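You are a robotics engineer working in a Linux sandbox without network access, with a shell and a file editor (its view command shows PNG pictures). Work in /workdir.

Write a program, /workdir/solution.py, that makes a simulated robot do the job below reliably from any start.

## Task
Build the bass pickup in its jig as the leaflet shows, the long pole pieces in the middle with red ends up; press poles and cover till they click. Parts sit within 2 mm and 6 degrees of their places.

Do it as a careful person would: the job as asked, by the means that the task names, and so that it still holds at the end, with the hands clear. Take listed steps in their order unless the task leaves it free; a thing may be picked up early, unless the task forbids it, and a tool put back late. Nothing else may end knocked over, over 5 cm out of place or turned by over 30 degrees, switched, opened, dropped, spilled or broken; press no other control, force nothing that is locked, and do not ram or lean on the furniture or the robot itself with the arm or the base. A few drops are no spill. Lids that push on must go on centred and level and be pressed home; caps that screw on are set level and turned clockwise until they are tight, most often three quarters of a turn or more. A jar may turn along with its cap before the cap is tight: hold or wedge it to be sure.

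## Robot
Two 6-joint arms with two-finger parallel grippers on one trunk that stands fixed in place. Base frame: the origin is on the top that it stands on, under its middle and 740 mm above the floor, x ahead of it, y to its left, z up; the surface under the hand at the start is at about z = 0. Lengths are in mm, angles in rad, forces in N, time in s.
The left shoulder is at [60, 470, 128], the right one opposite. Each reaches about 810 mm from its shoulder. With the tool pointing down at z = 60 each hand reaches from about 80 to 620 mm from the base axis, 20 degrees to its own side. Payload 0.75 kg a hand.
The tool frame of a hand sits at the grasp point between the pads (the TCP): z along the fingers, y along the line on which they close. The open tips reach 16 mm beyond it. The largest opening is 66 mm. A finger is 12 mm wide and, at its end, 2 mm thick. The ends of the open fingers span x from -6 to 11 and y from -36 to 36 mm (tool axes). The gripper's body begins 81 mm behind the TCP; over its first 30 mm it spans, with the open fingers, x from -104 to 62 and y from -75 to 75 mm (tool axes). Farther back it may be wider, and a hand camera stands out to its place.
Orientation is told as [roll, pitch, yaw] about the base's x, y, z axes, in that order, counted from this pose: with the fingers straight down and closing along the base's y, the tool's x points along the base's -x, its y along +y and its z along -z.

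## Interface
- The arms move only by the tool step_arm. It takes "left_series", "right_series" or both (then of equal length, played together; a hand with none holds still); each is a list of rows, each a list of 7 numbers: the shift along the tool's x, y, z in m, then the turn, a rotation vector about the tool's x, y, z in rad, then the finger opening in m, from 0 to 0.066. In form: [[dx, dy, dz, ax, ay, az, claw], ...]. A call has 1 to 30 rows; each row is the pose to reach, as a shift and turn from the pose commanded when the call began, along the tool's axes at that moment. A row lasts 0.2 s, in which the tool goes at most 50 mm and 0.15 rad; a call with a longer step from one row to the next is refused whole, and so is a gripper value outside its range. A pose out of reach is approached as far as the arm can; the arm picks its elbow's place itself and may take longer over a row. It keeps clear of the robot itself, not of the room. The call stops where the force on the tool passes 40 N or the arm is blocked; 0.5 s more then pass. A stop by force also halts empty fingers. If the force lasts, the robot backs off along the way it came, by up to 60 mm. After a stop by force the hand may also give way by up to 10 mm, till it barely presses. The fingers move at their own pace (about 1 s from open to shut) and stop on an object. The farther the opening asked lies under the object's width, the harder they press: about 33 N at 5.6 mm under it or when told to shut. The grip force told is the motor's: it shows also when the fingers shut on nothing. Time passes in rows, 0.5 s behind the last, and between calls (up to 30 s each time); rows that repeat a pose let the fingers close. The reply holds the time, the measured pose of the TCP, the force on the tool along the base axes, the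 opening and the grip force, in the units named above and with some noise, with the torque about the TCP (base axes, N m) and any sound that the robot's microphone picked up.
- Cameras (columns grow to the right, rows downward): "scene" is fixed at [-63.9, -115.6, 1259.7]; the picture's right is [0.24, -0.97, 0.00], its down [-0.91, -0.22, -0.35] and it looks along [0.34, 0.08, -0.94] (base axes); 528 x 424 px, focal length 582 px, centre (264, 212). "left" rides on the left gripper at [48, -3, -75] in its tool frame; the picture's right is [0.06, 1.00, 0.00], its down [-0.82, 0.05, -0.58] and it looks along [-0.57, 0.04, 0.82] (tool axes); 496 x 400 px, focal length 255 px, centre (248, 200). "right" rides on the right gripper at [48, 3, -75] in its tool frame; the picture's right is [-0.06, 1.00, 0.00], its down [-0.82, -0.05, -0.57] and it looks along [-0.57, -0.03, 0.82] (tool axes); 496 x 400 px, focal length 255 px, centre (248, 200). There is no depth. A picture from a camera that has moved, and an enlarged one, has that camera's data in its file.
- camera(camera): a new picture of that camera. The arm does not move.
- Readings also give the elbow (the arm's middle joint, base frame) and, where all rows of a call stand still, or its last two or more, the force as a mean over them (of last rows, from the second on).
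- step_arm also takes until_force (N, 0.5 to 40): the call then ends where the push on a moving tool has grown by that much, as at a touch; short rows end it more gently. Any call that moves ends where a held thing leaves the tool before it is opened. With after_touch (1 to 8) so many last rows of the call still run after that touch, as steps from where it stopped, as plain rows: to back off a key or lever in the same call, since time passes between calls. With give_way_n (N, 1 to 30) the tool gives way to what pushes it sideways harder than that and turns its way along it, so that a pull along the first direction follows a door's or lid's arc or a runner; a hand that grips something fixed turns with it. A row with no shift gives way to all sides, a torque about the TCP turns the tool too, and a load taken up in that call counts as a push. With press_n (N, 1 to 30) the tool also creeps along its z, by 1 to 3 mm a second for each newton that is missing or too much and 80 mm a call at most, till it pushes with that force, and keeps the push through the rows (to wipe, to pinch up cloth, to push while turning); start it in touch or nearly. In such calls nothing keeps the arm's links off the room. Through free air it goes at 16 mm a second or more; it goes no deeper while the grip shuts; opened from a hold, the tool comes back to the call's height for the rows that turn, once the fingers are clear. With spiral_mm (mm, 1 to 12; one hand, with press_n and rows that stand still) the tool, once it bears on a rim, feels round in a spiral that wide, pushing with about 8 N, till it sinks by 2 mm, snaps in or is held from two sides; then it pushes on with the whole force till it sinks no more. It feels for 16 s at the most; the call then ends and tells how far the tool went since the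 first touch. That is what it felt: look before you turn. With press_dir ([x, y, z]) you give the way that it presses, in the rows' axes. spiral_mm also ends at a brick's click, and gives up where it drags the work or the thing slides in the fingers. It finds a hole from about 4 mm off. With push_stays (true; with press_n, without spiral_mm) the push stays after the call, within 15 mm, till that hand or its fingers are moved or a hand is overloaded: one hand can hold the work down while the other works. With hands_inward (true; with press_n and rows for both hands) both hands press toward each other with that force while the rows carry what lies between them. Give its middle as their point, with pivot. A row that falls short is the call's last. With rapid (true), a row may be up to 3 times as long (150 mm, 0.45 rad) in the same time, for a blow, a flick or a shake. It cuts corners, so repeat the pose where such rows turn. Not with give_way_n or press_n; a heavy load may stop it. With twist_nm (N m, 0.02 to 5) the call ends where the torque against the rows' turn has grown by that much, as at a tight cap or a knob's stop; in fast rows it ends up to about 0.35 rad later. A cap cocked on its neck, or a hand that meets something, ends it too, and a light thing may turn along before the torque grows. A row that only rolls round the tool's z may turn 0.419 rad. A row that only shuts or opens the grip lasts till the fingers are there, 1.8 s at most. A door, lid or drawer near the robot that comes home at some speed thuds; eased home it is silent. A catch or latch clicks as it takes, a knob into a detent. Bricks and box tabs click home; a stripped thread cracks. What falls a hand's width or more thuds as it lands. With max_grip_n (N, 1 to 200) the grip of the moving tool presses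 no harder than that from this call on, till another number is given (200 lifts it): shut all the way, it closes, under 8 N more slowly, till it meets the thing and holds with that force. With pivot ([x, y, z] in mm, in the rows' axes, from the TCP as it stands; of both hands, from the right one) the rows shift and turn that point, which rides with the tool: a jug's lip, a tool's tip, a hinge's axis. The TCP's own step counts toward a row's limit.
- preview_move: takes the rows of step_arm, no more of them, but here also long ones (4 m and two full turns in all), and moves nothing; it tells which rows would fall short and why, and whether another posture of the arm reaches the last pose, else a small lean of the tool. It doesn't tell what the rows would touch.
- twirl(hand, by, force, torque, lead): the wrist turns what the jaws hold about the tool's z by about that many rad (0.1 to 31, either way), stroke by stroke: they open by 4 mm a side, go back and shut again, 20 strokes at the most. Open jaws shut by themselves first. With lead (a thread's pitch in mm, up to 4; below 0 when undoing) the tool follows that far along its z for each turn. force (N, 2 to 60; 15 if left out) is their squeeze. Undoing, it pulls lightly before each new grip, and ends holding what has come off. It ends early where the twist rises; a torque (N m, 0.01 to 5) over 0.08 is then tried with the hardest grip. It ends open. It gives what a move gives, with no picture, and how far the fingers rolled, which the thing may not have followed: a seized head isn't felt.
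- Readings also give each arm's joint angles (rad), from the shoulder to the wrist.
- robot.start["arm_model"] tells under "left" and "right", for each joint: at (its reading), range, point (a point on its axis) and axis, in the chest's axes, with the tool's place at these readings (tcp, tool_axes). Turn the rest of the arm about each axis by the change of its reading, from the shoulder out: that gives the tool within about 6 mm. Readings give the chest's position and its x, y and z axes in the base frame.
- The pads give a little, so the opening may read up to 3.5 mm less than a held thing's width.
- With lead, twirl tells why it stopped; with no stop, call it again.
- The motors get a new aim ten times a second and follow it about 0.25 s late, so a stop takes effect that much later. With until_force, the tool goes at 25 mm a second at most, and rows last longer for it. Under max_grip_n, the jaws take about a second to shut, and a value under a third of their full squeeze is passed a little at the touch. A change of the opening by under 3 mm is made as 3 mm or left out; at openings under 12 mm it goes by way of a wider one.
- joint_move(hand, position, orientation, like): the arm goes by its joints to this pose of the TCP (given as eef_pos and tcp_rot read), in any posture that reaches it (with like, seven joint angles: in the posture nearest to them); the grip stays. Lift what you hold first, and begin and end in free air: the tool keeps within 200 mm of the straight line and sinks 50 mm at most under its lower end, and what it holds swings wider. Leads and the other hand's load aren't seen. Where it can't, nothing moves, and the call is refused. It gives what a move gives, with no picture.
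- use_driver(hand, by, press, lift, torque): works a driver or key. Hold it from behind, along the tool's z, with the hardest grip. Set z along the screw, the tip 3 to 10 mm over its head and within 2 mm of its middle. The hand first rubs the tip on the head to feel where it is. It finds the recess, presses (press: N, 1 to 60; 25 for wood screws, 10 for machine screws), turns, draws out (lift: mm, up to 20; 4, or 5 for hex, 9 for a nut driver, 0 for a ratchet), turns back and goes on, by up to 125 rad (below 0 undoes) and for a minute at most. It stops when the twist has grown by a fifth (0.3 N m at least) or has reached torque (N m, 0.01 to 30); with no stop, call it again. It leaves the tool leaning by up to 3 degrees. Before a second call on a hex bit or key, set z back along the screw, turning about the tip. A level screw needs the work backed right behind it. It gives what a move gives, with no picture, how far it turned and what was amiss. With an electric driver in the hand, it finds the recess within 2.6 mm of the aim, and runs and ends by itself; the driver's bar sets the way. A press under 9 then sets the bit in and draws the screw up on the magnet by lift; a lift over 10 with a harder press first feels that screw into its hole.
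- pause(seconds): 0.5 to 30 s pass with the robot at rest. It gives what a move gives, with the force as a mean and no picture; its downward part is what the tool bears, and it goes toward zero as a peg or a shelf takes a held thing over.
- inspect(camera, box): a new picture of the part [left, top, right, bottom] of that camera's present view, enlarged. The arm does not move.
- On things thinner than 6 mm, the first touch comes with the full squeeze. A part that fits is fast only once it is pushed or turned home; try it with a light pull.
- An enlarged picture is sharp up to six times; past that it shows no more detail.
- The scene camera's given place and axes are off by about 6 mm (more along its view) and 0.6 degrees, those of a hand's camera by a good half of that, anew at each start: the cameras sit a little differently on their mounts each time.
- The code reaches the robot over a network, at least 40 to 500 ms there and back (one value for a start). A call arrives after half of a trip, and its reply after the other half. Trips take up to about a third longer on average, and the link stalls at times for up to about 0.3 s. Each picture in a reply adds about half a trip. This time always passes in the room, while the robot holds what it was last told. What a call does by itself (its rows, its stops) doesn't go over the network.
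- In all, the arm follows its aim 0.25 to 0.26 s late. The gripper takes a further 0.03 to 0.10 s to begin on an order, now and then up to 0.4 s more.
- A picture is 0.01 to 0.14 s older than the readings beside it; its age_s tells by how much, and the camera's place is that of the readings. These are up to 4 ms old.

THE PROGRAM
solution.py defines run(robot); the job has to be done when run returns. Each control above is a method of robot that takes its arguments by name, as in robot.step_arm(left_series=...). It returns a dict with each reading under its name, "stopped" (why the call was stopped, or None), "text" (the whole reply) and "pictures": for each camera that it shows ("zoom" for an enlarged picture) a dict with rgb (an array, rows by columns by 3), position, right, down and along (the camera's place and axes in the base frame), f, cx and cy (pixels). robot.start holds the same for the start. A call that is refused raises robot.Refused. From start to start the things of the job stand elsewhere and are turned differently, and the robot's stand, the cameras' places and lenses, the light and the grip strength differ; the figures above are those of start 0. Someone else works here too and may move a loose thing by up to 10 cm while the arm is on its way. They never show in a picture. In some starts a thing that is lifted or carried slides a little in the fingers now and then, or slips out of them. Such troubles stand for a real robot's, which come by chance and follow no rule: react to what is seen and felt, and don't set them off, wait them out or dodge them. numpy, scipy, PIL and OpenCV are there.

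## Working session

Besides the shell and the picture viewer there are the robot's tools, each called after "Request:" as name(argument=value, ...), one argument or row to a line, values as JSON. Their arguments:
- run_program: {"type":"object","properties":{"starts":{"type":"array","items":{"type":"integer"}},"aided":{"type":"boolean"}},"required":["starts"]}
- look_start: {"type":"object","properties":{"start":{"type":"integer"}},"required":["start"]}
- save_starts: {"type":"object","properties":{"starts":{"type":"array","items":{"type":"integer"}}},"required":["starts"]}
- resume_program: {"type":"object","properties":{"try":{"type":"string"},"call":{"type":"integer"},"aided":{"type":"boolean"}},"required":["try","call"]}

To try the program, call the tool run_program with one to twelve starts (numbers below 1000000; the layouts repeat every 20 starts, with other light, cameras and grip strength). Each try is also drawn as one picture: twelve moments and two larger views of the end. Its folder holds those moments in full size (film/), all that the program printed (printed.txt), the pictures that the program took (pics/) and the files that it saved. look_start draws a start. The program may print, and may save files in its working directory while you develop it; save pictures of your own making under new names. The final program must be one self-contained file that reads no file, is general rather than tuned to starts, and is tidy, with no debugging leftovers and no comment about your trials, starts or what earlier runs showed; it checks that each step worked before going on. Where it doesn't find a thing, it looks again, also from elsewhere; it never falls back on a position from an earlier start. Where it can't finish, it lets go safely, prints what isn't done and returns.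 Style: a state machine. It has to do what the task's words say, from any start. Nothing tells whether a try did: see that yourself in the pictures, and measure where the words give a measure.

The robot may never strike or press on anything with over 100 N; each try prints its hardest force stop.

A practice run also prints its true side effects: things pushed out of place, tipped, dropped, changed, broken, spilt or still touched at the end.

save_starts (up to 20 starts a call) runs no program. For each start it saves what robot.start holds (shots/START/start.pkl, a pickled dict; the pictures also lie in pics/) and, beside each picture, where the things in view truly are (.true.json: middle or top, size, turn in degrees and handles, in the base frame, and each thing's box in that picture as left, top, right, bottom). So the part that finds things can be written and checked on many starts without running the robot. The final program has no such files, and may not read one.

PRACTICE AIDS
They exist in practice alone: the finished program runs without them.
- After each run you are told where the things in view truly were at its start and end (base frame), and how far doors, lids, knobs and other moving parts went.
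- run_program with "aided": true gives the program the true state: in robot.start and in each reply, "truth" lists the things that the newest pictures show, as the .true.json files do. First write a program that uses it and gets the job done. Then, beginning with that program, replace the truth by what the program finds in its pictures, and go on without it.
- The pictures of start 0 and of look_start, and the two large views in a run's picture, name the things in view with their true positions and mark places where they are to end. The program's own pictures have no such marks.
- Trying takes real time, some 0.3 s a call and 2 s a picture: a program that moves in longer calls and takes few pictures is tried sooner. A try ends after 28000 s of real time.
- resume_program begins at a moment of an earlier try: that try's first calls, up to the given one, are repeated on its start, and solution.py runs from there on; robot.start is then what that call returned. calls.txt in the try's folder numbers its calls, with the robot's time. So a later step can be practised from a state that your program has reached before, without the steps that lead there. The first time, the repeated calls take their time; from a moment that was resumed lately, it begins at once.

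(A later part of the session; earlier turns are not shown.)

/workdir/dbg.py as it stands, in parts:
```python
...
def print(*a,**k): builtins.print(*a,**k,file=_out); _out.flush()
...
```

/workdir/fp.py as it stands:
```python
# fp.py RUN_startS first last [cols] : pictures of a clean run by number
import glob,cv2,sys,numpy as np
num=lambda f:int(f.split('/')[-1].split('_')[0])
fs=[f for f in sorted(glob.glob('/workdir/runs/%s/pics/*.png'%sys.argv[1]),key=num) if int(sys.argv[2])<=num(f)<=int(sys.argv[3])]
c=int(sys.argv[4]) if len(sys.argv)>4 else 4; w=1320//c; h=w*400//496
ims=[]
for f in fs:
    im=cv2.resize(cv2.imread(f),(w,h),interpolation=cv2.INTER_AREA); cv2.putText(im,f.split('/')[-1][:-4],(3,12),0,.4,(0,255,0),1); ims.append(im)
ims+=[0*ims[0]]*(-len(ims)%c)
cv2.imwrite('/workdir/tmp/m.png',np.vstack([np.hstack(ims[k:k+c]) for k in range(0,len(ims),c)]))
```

```bash
cd /workdir && sed -n 440,470p runs/055_start525/calls.txt; sed -n 1040,1066p runs/055_start525/calls.txt; ls runs/055_start525/pics | grep png | sort -n | awk -F_ '($1>420 && $1<490) || ($1>1010 && $1<1100)' | tr '\n' ' '
```

```text
440 353.7 s step_arm
441 354.5 s step_arm
442 355.3 s step_arm
443 356.1 s step_arm
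444 356.9 s step_arm
445 357.6 s step_arm
446 358.4 s step_arm
447 359.4 s step_arm
448 360.2 s step_arm
449 361.0 s step_arm
450 361.8 s step_arm
451 362.6 s step_arm
452 363.4 s step_arm
453 365.2 s step_arm
454 366.0 s step_arm
455 367.2 s step_arm
456 367.3 s camera
457 367.4 s inspect
458 368.4 s joint_move
459 370.6 s step_arm
460 370.7 s camera
461 370.9 s inspect
462 371.9 s inspect
463 373.9 s step_arm
464 374.7 s step_arm
465 375.5 s step_arm
466 376.3 s step_arm
467 377.1 s step_arm
468 377.9 s step_arm
469 378.7 s step_arm
470 379.4 s step_arm
1040 850.7 s step_arm
1041 851.5 s step_arm
1042 852.4 s step_arm
1043 853.2 s step_arm
1044 854.9 s step_arm
1045 855.7 s step_arm
1046 856.5 s step_arm
1047 857.3 s step_arm
1048 858.1 s step_arm
1049 859.0 s step_arm
1050 859.8 s step_arm
1051 860.6 s step_arm
1052 861.4 s step_arm
1053 862.2 s step_arm
1054 863.4 s step_arm
1055 863.5 s inspect
1056 864.6 s joint_move
1057 866.7 s step_arm
1058 867.5 s step_arm
1059 868.3 s step_arm
1060 869.2 s step_arm
1061 869.3 s camera
1062 869.4 s inspect
1063 870.5 s step_arm
1064 871.3 s step_arm
1065 872.1 s step_arm
1066 872.9 s step_arm
426_left.png 452_left.png 453_zoom.png 455_left.png 456_zoom.png 470_left.png 1023_zoom.png 1031_left.png 1032_zoom.png 1038_zoom.png 1039_zoom.png 1074_left.png 1075_zoom.png 1080_right.png 1081_zoom.png 1087_zoom.png 
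```

View /workdir/runs/055_start525/film.png

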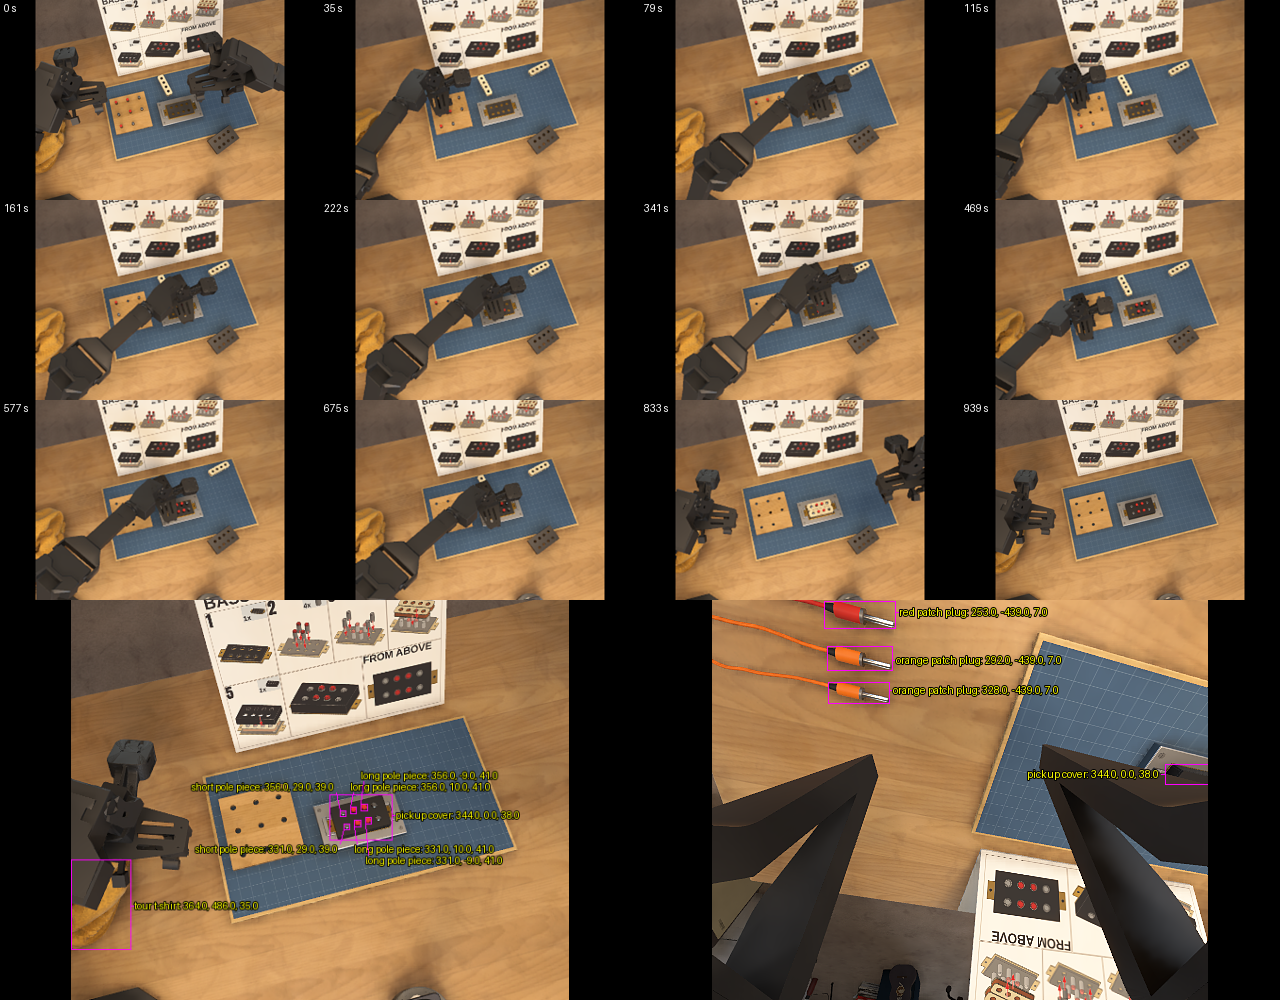

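```bash
cd /workdir && cat > tmp/around.py <<'E'
import glob,sys,cv2,numpy as np
run,call,b,a,out=sys.argv[1],int(sys.argv[2]),int(sys.argv[3]),int(sys.argv[4]),sys.argv[5]
calls=[l.split() for l in open(f'/workdir/runs/{run}/calls.txt')]
pc=[(int(c[0]),c[1]) for c in calls if c[3] in('camera','inspect')]
num=lambda f:int(f.split('/')[-1].split('_')[0])
fs=sorted(glob.glob(f'/workdir/runs/{run}/pics/*.png'),key=num)
fs=[f for f in fs if num(f)>0]
print(len(pc),len(fs))
k=max(i for i,(n,t) in enumerate(pc) if n<call)
ims=[]
for i in range(max(0,k-b+1),min(len(fs),k+a+1)):
    im=cv2.resize(cv2.imread(fs[i]),(330,266),interpolation=cv2.INTER_AREA)
    cv2.putText(im,f"{fs[i].split('/')[-1][:-4]} call {pc[i][0]} {pc[i][1]}s",(3,12),0,.42,(0,255,0),1); ims.append(im)
ims+=[0*ims[0]]*(-len(ims)%4)
cv2.imwrite(out,np.vstack([np.hstack(ims[k:k+4]) for k in range(0,len(ims),4)]))
E
python3 tmp/around.py 055_start524 992 6 6 tmp/a1.png; python3 tmp/around.py 055_start525 458 6 6 tmp/a2.png; python3 tmp/around.py 055_start525 1056 6 6 tmp/a3.png
```

```text
178 178
174 174
174 174
```

View /workdir/tmp/a1.png

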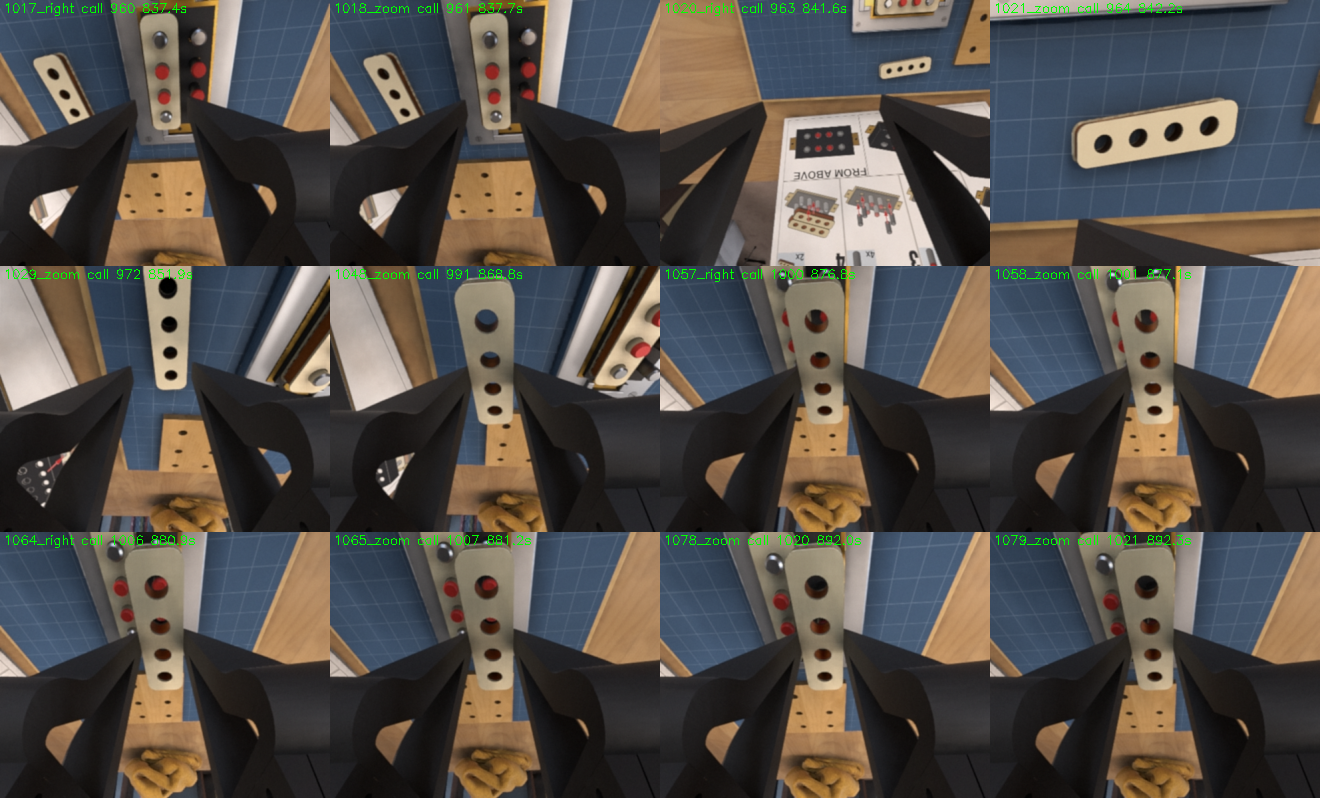

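View /workdir/tmp/a2.png

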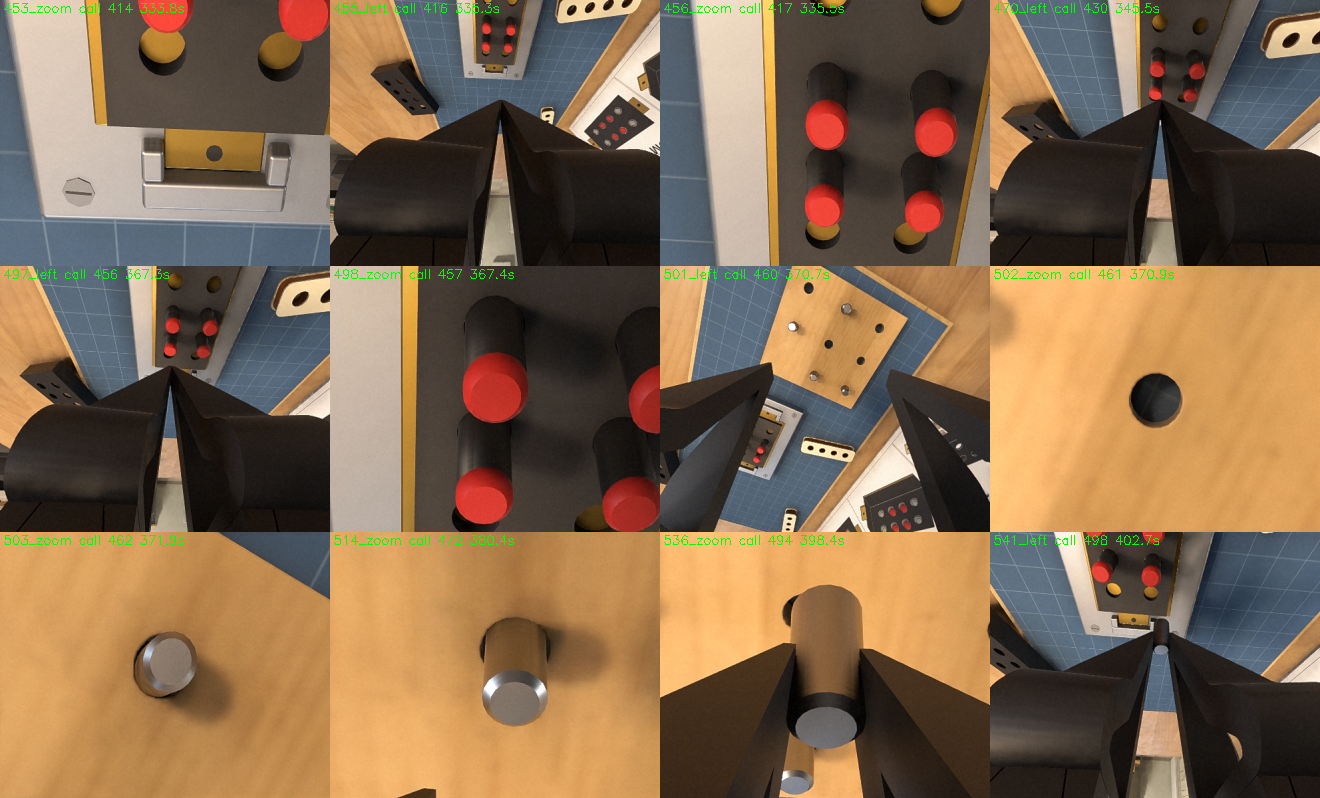

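View /workdir/tmp/a3.png

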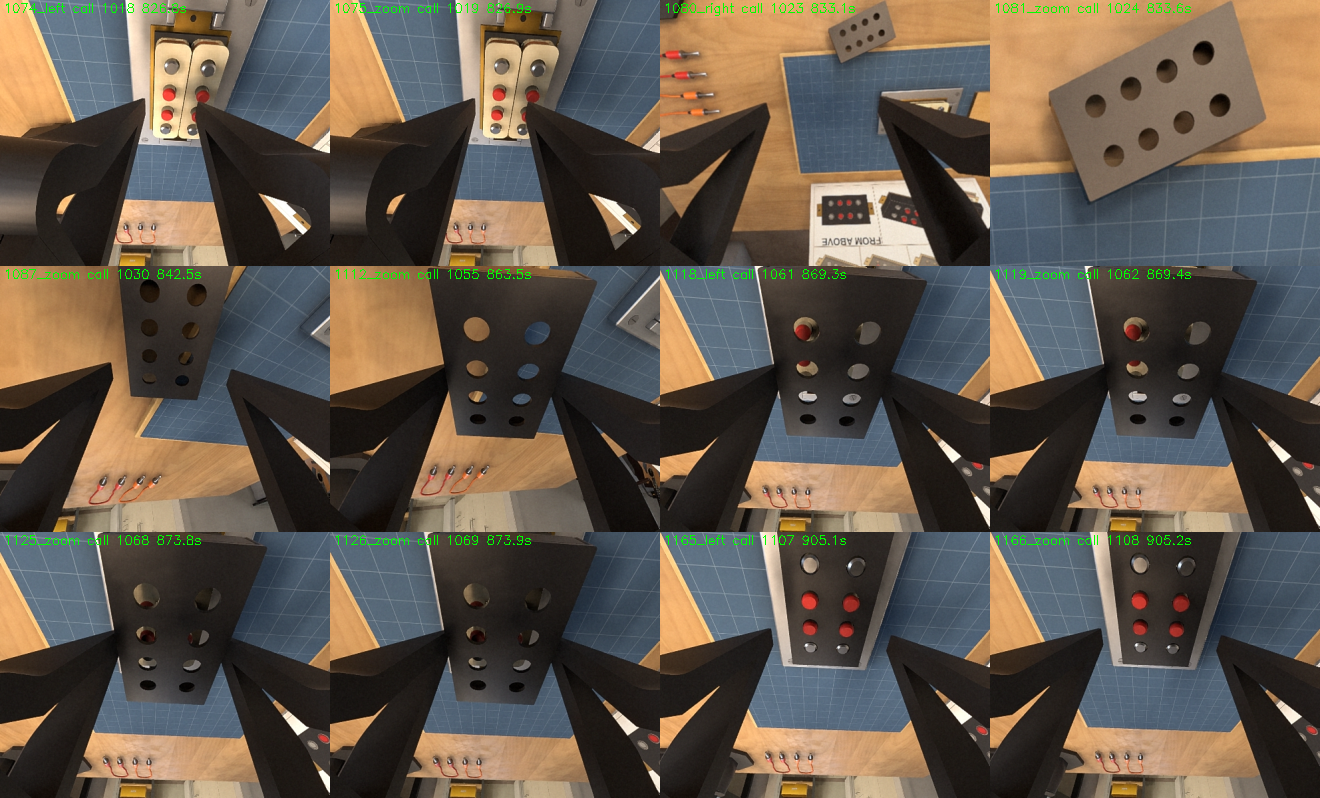

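```bash
cd /workdir && python3 - <<'E'
import glob,cv2,numpy as np
num=lambda f:int(f.split('/')[-1].split('_')[0])
ims=[]
for d in sorted(glob.glob('runs/055_start*')):
    fs=sorted(glob.glob(d+'/pics/*.png'),key=num)
    im=cv2.resize(cv2.imread(fs[-1]),(330,266),interpolation=cv2.INTER_AREA)
    cv2.putText(im,d[-3:]+' '+fs[-1].split('/')[-1][:-4],(3,14),0,.5,(0,255,0),1); ims.append(im)
cv2.imwrite('tmp/e.png',np.vstack([np.hstack(ims[k:k+4]) for k in range(0,12,4)]))
E
python3 fp.py 055_start524 520 720 6; cp tmp/m.png tmp/m524.png; python3 fp.py 055_start554 900 1150 6; cp tmp/m.png tmp/m554.png
```

```text
(no output)
```

View /workdir/tmp/e.png

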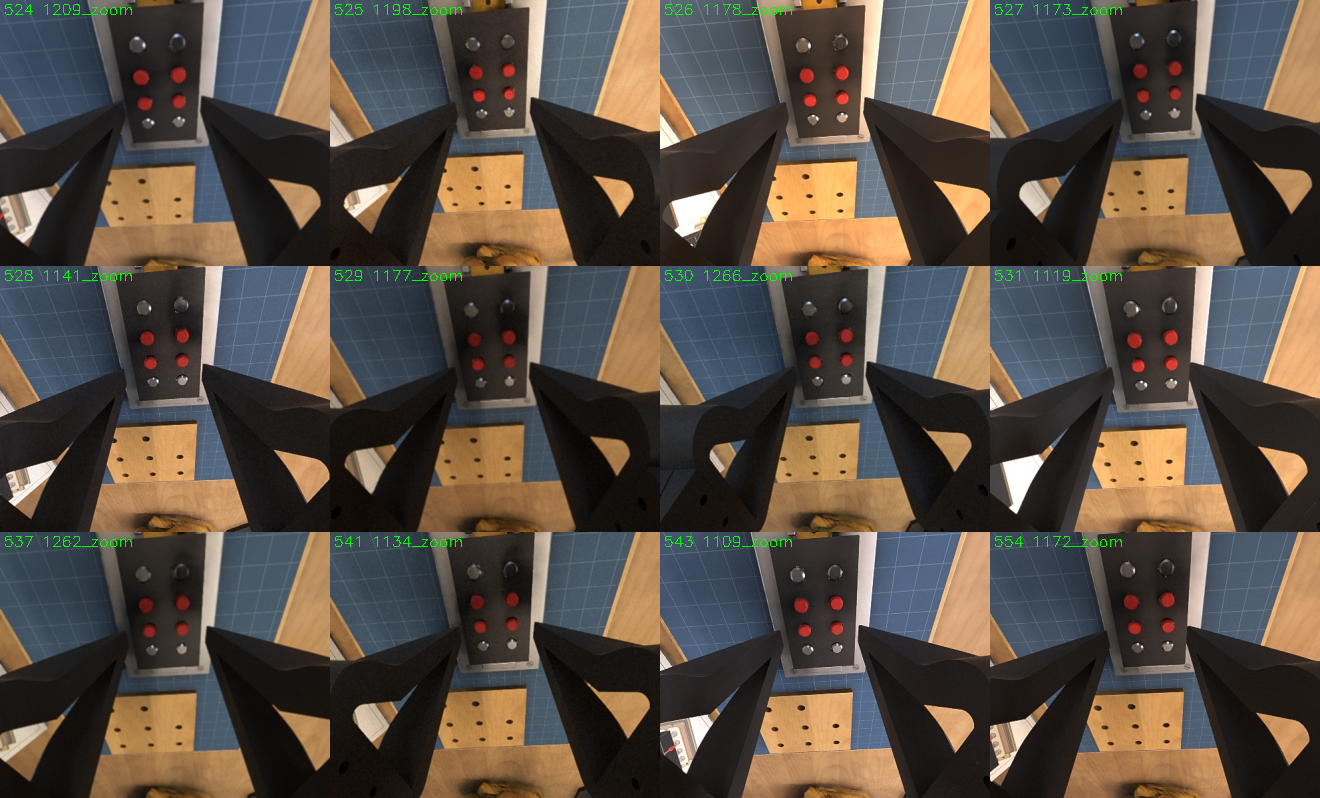

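View /workdir/tmp/m524.png

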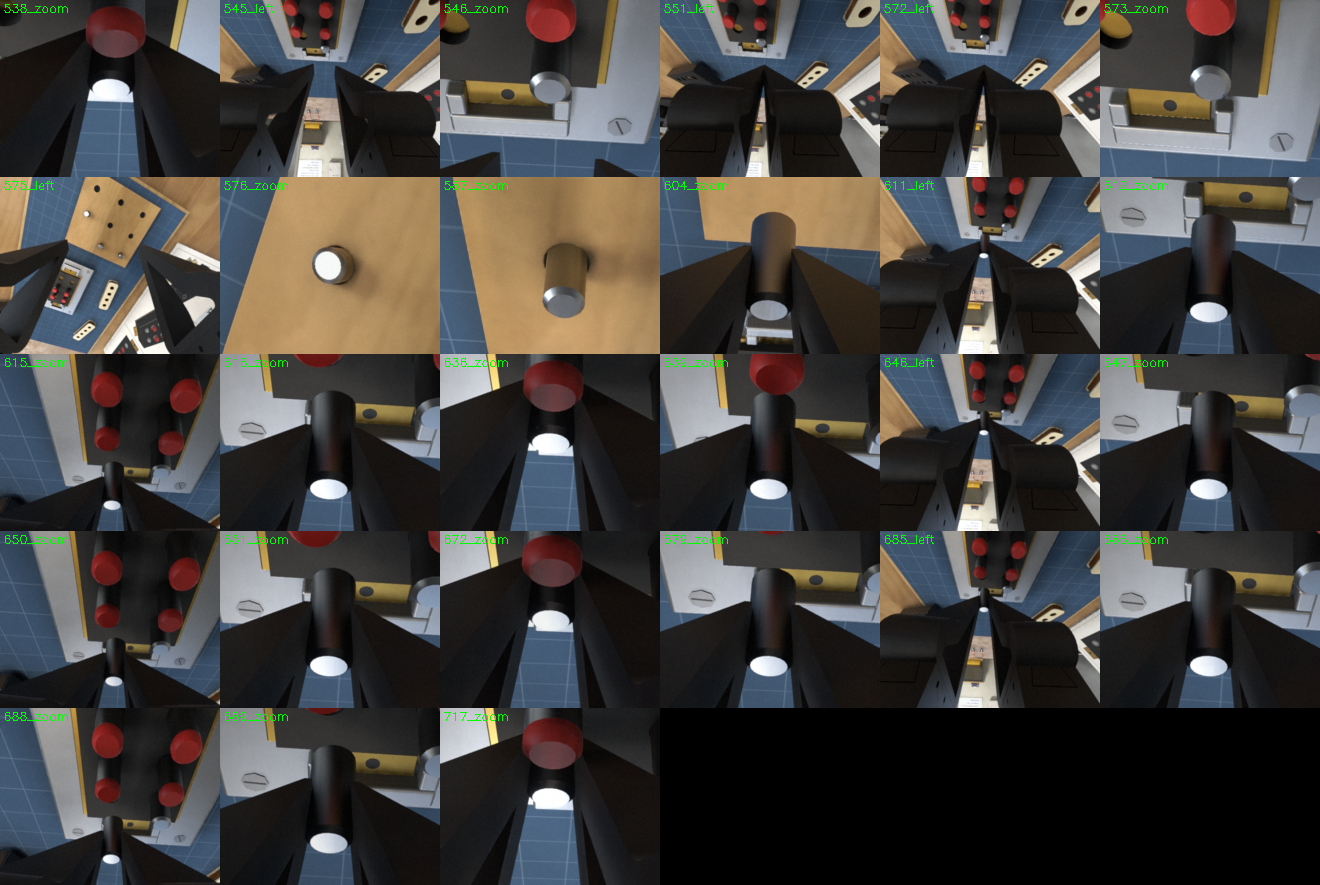

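View /workdir/tmp/m554.png

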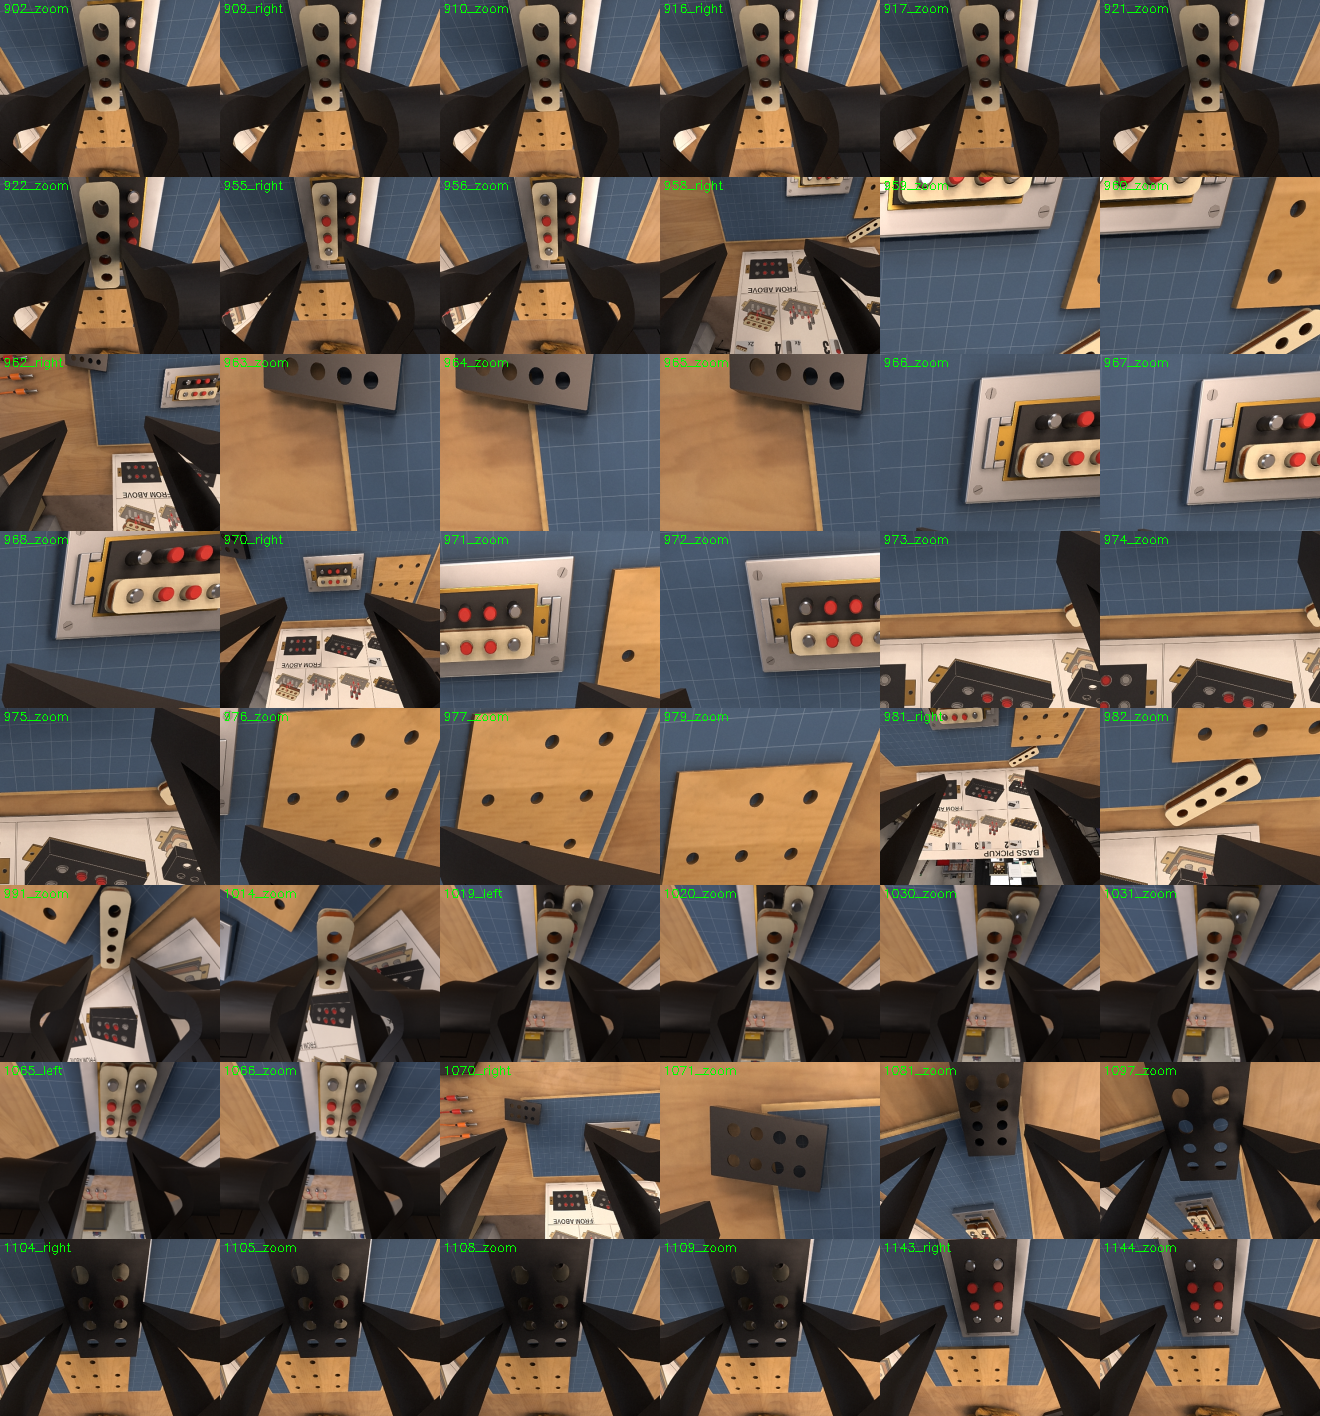

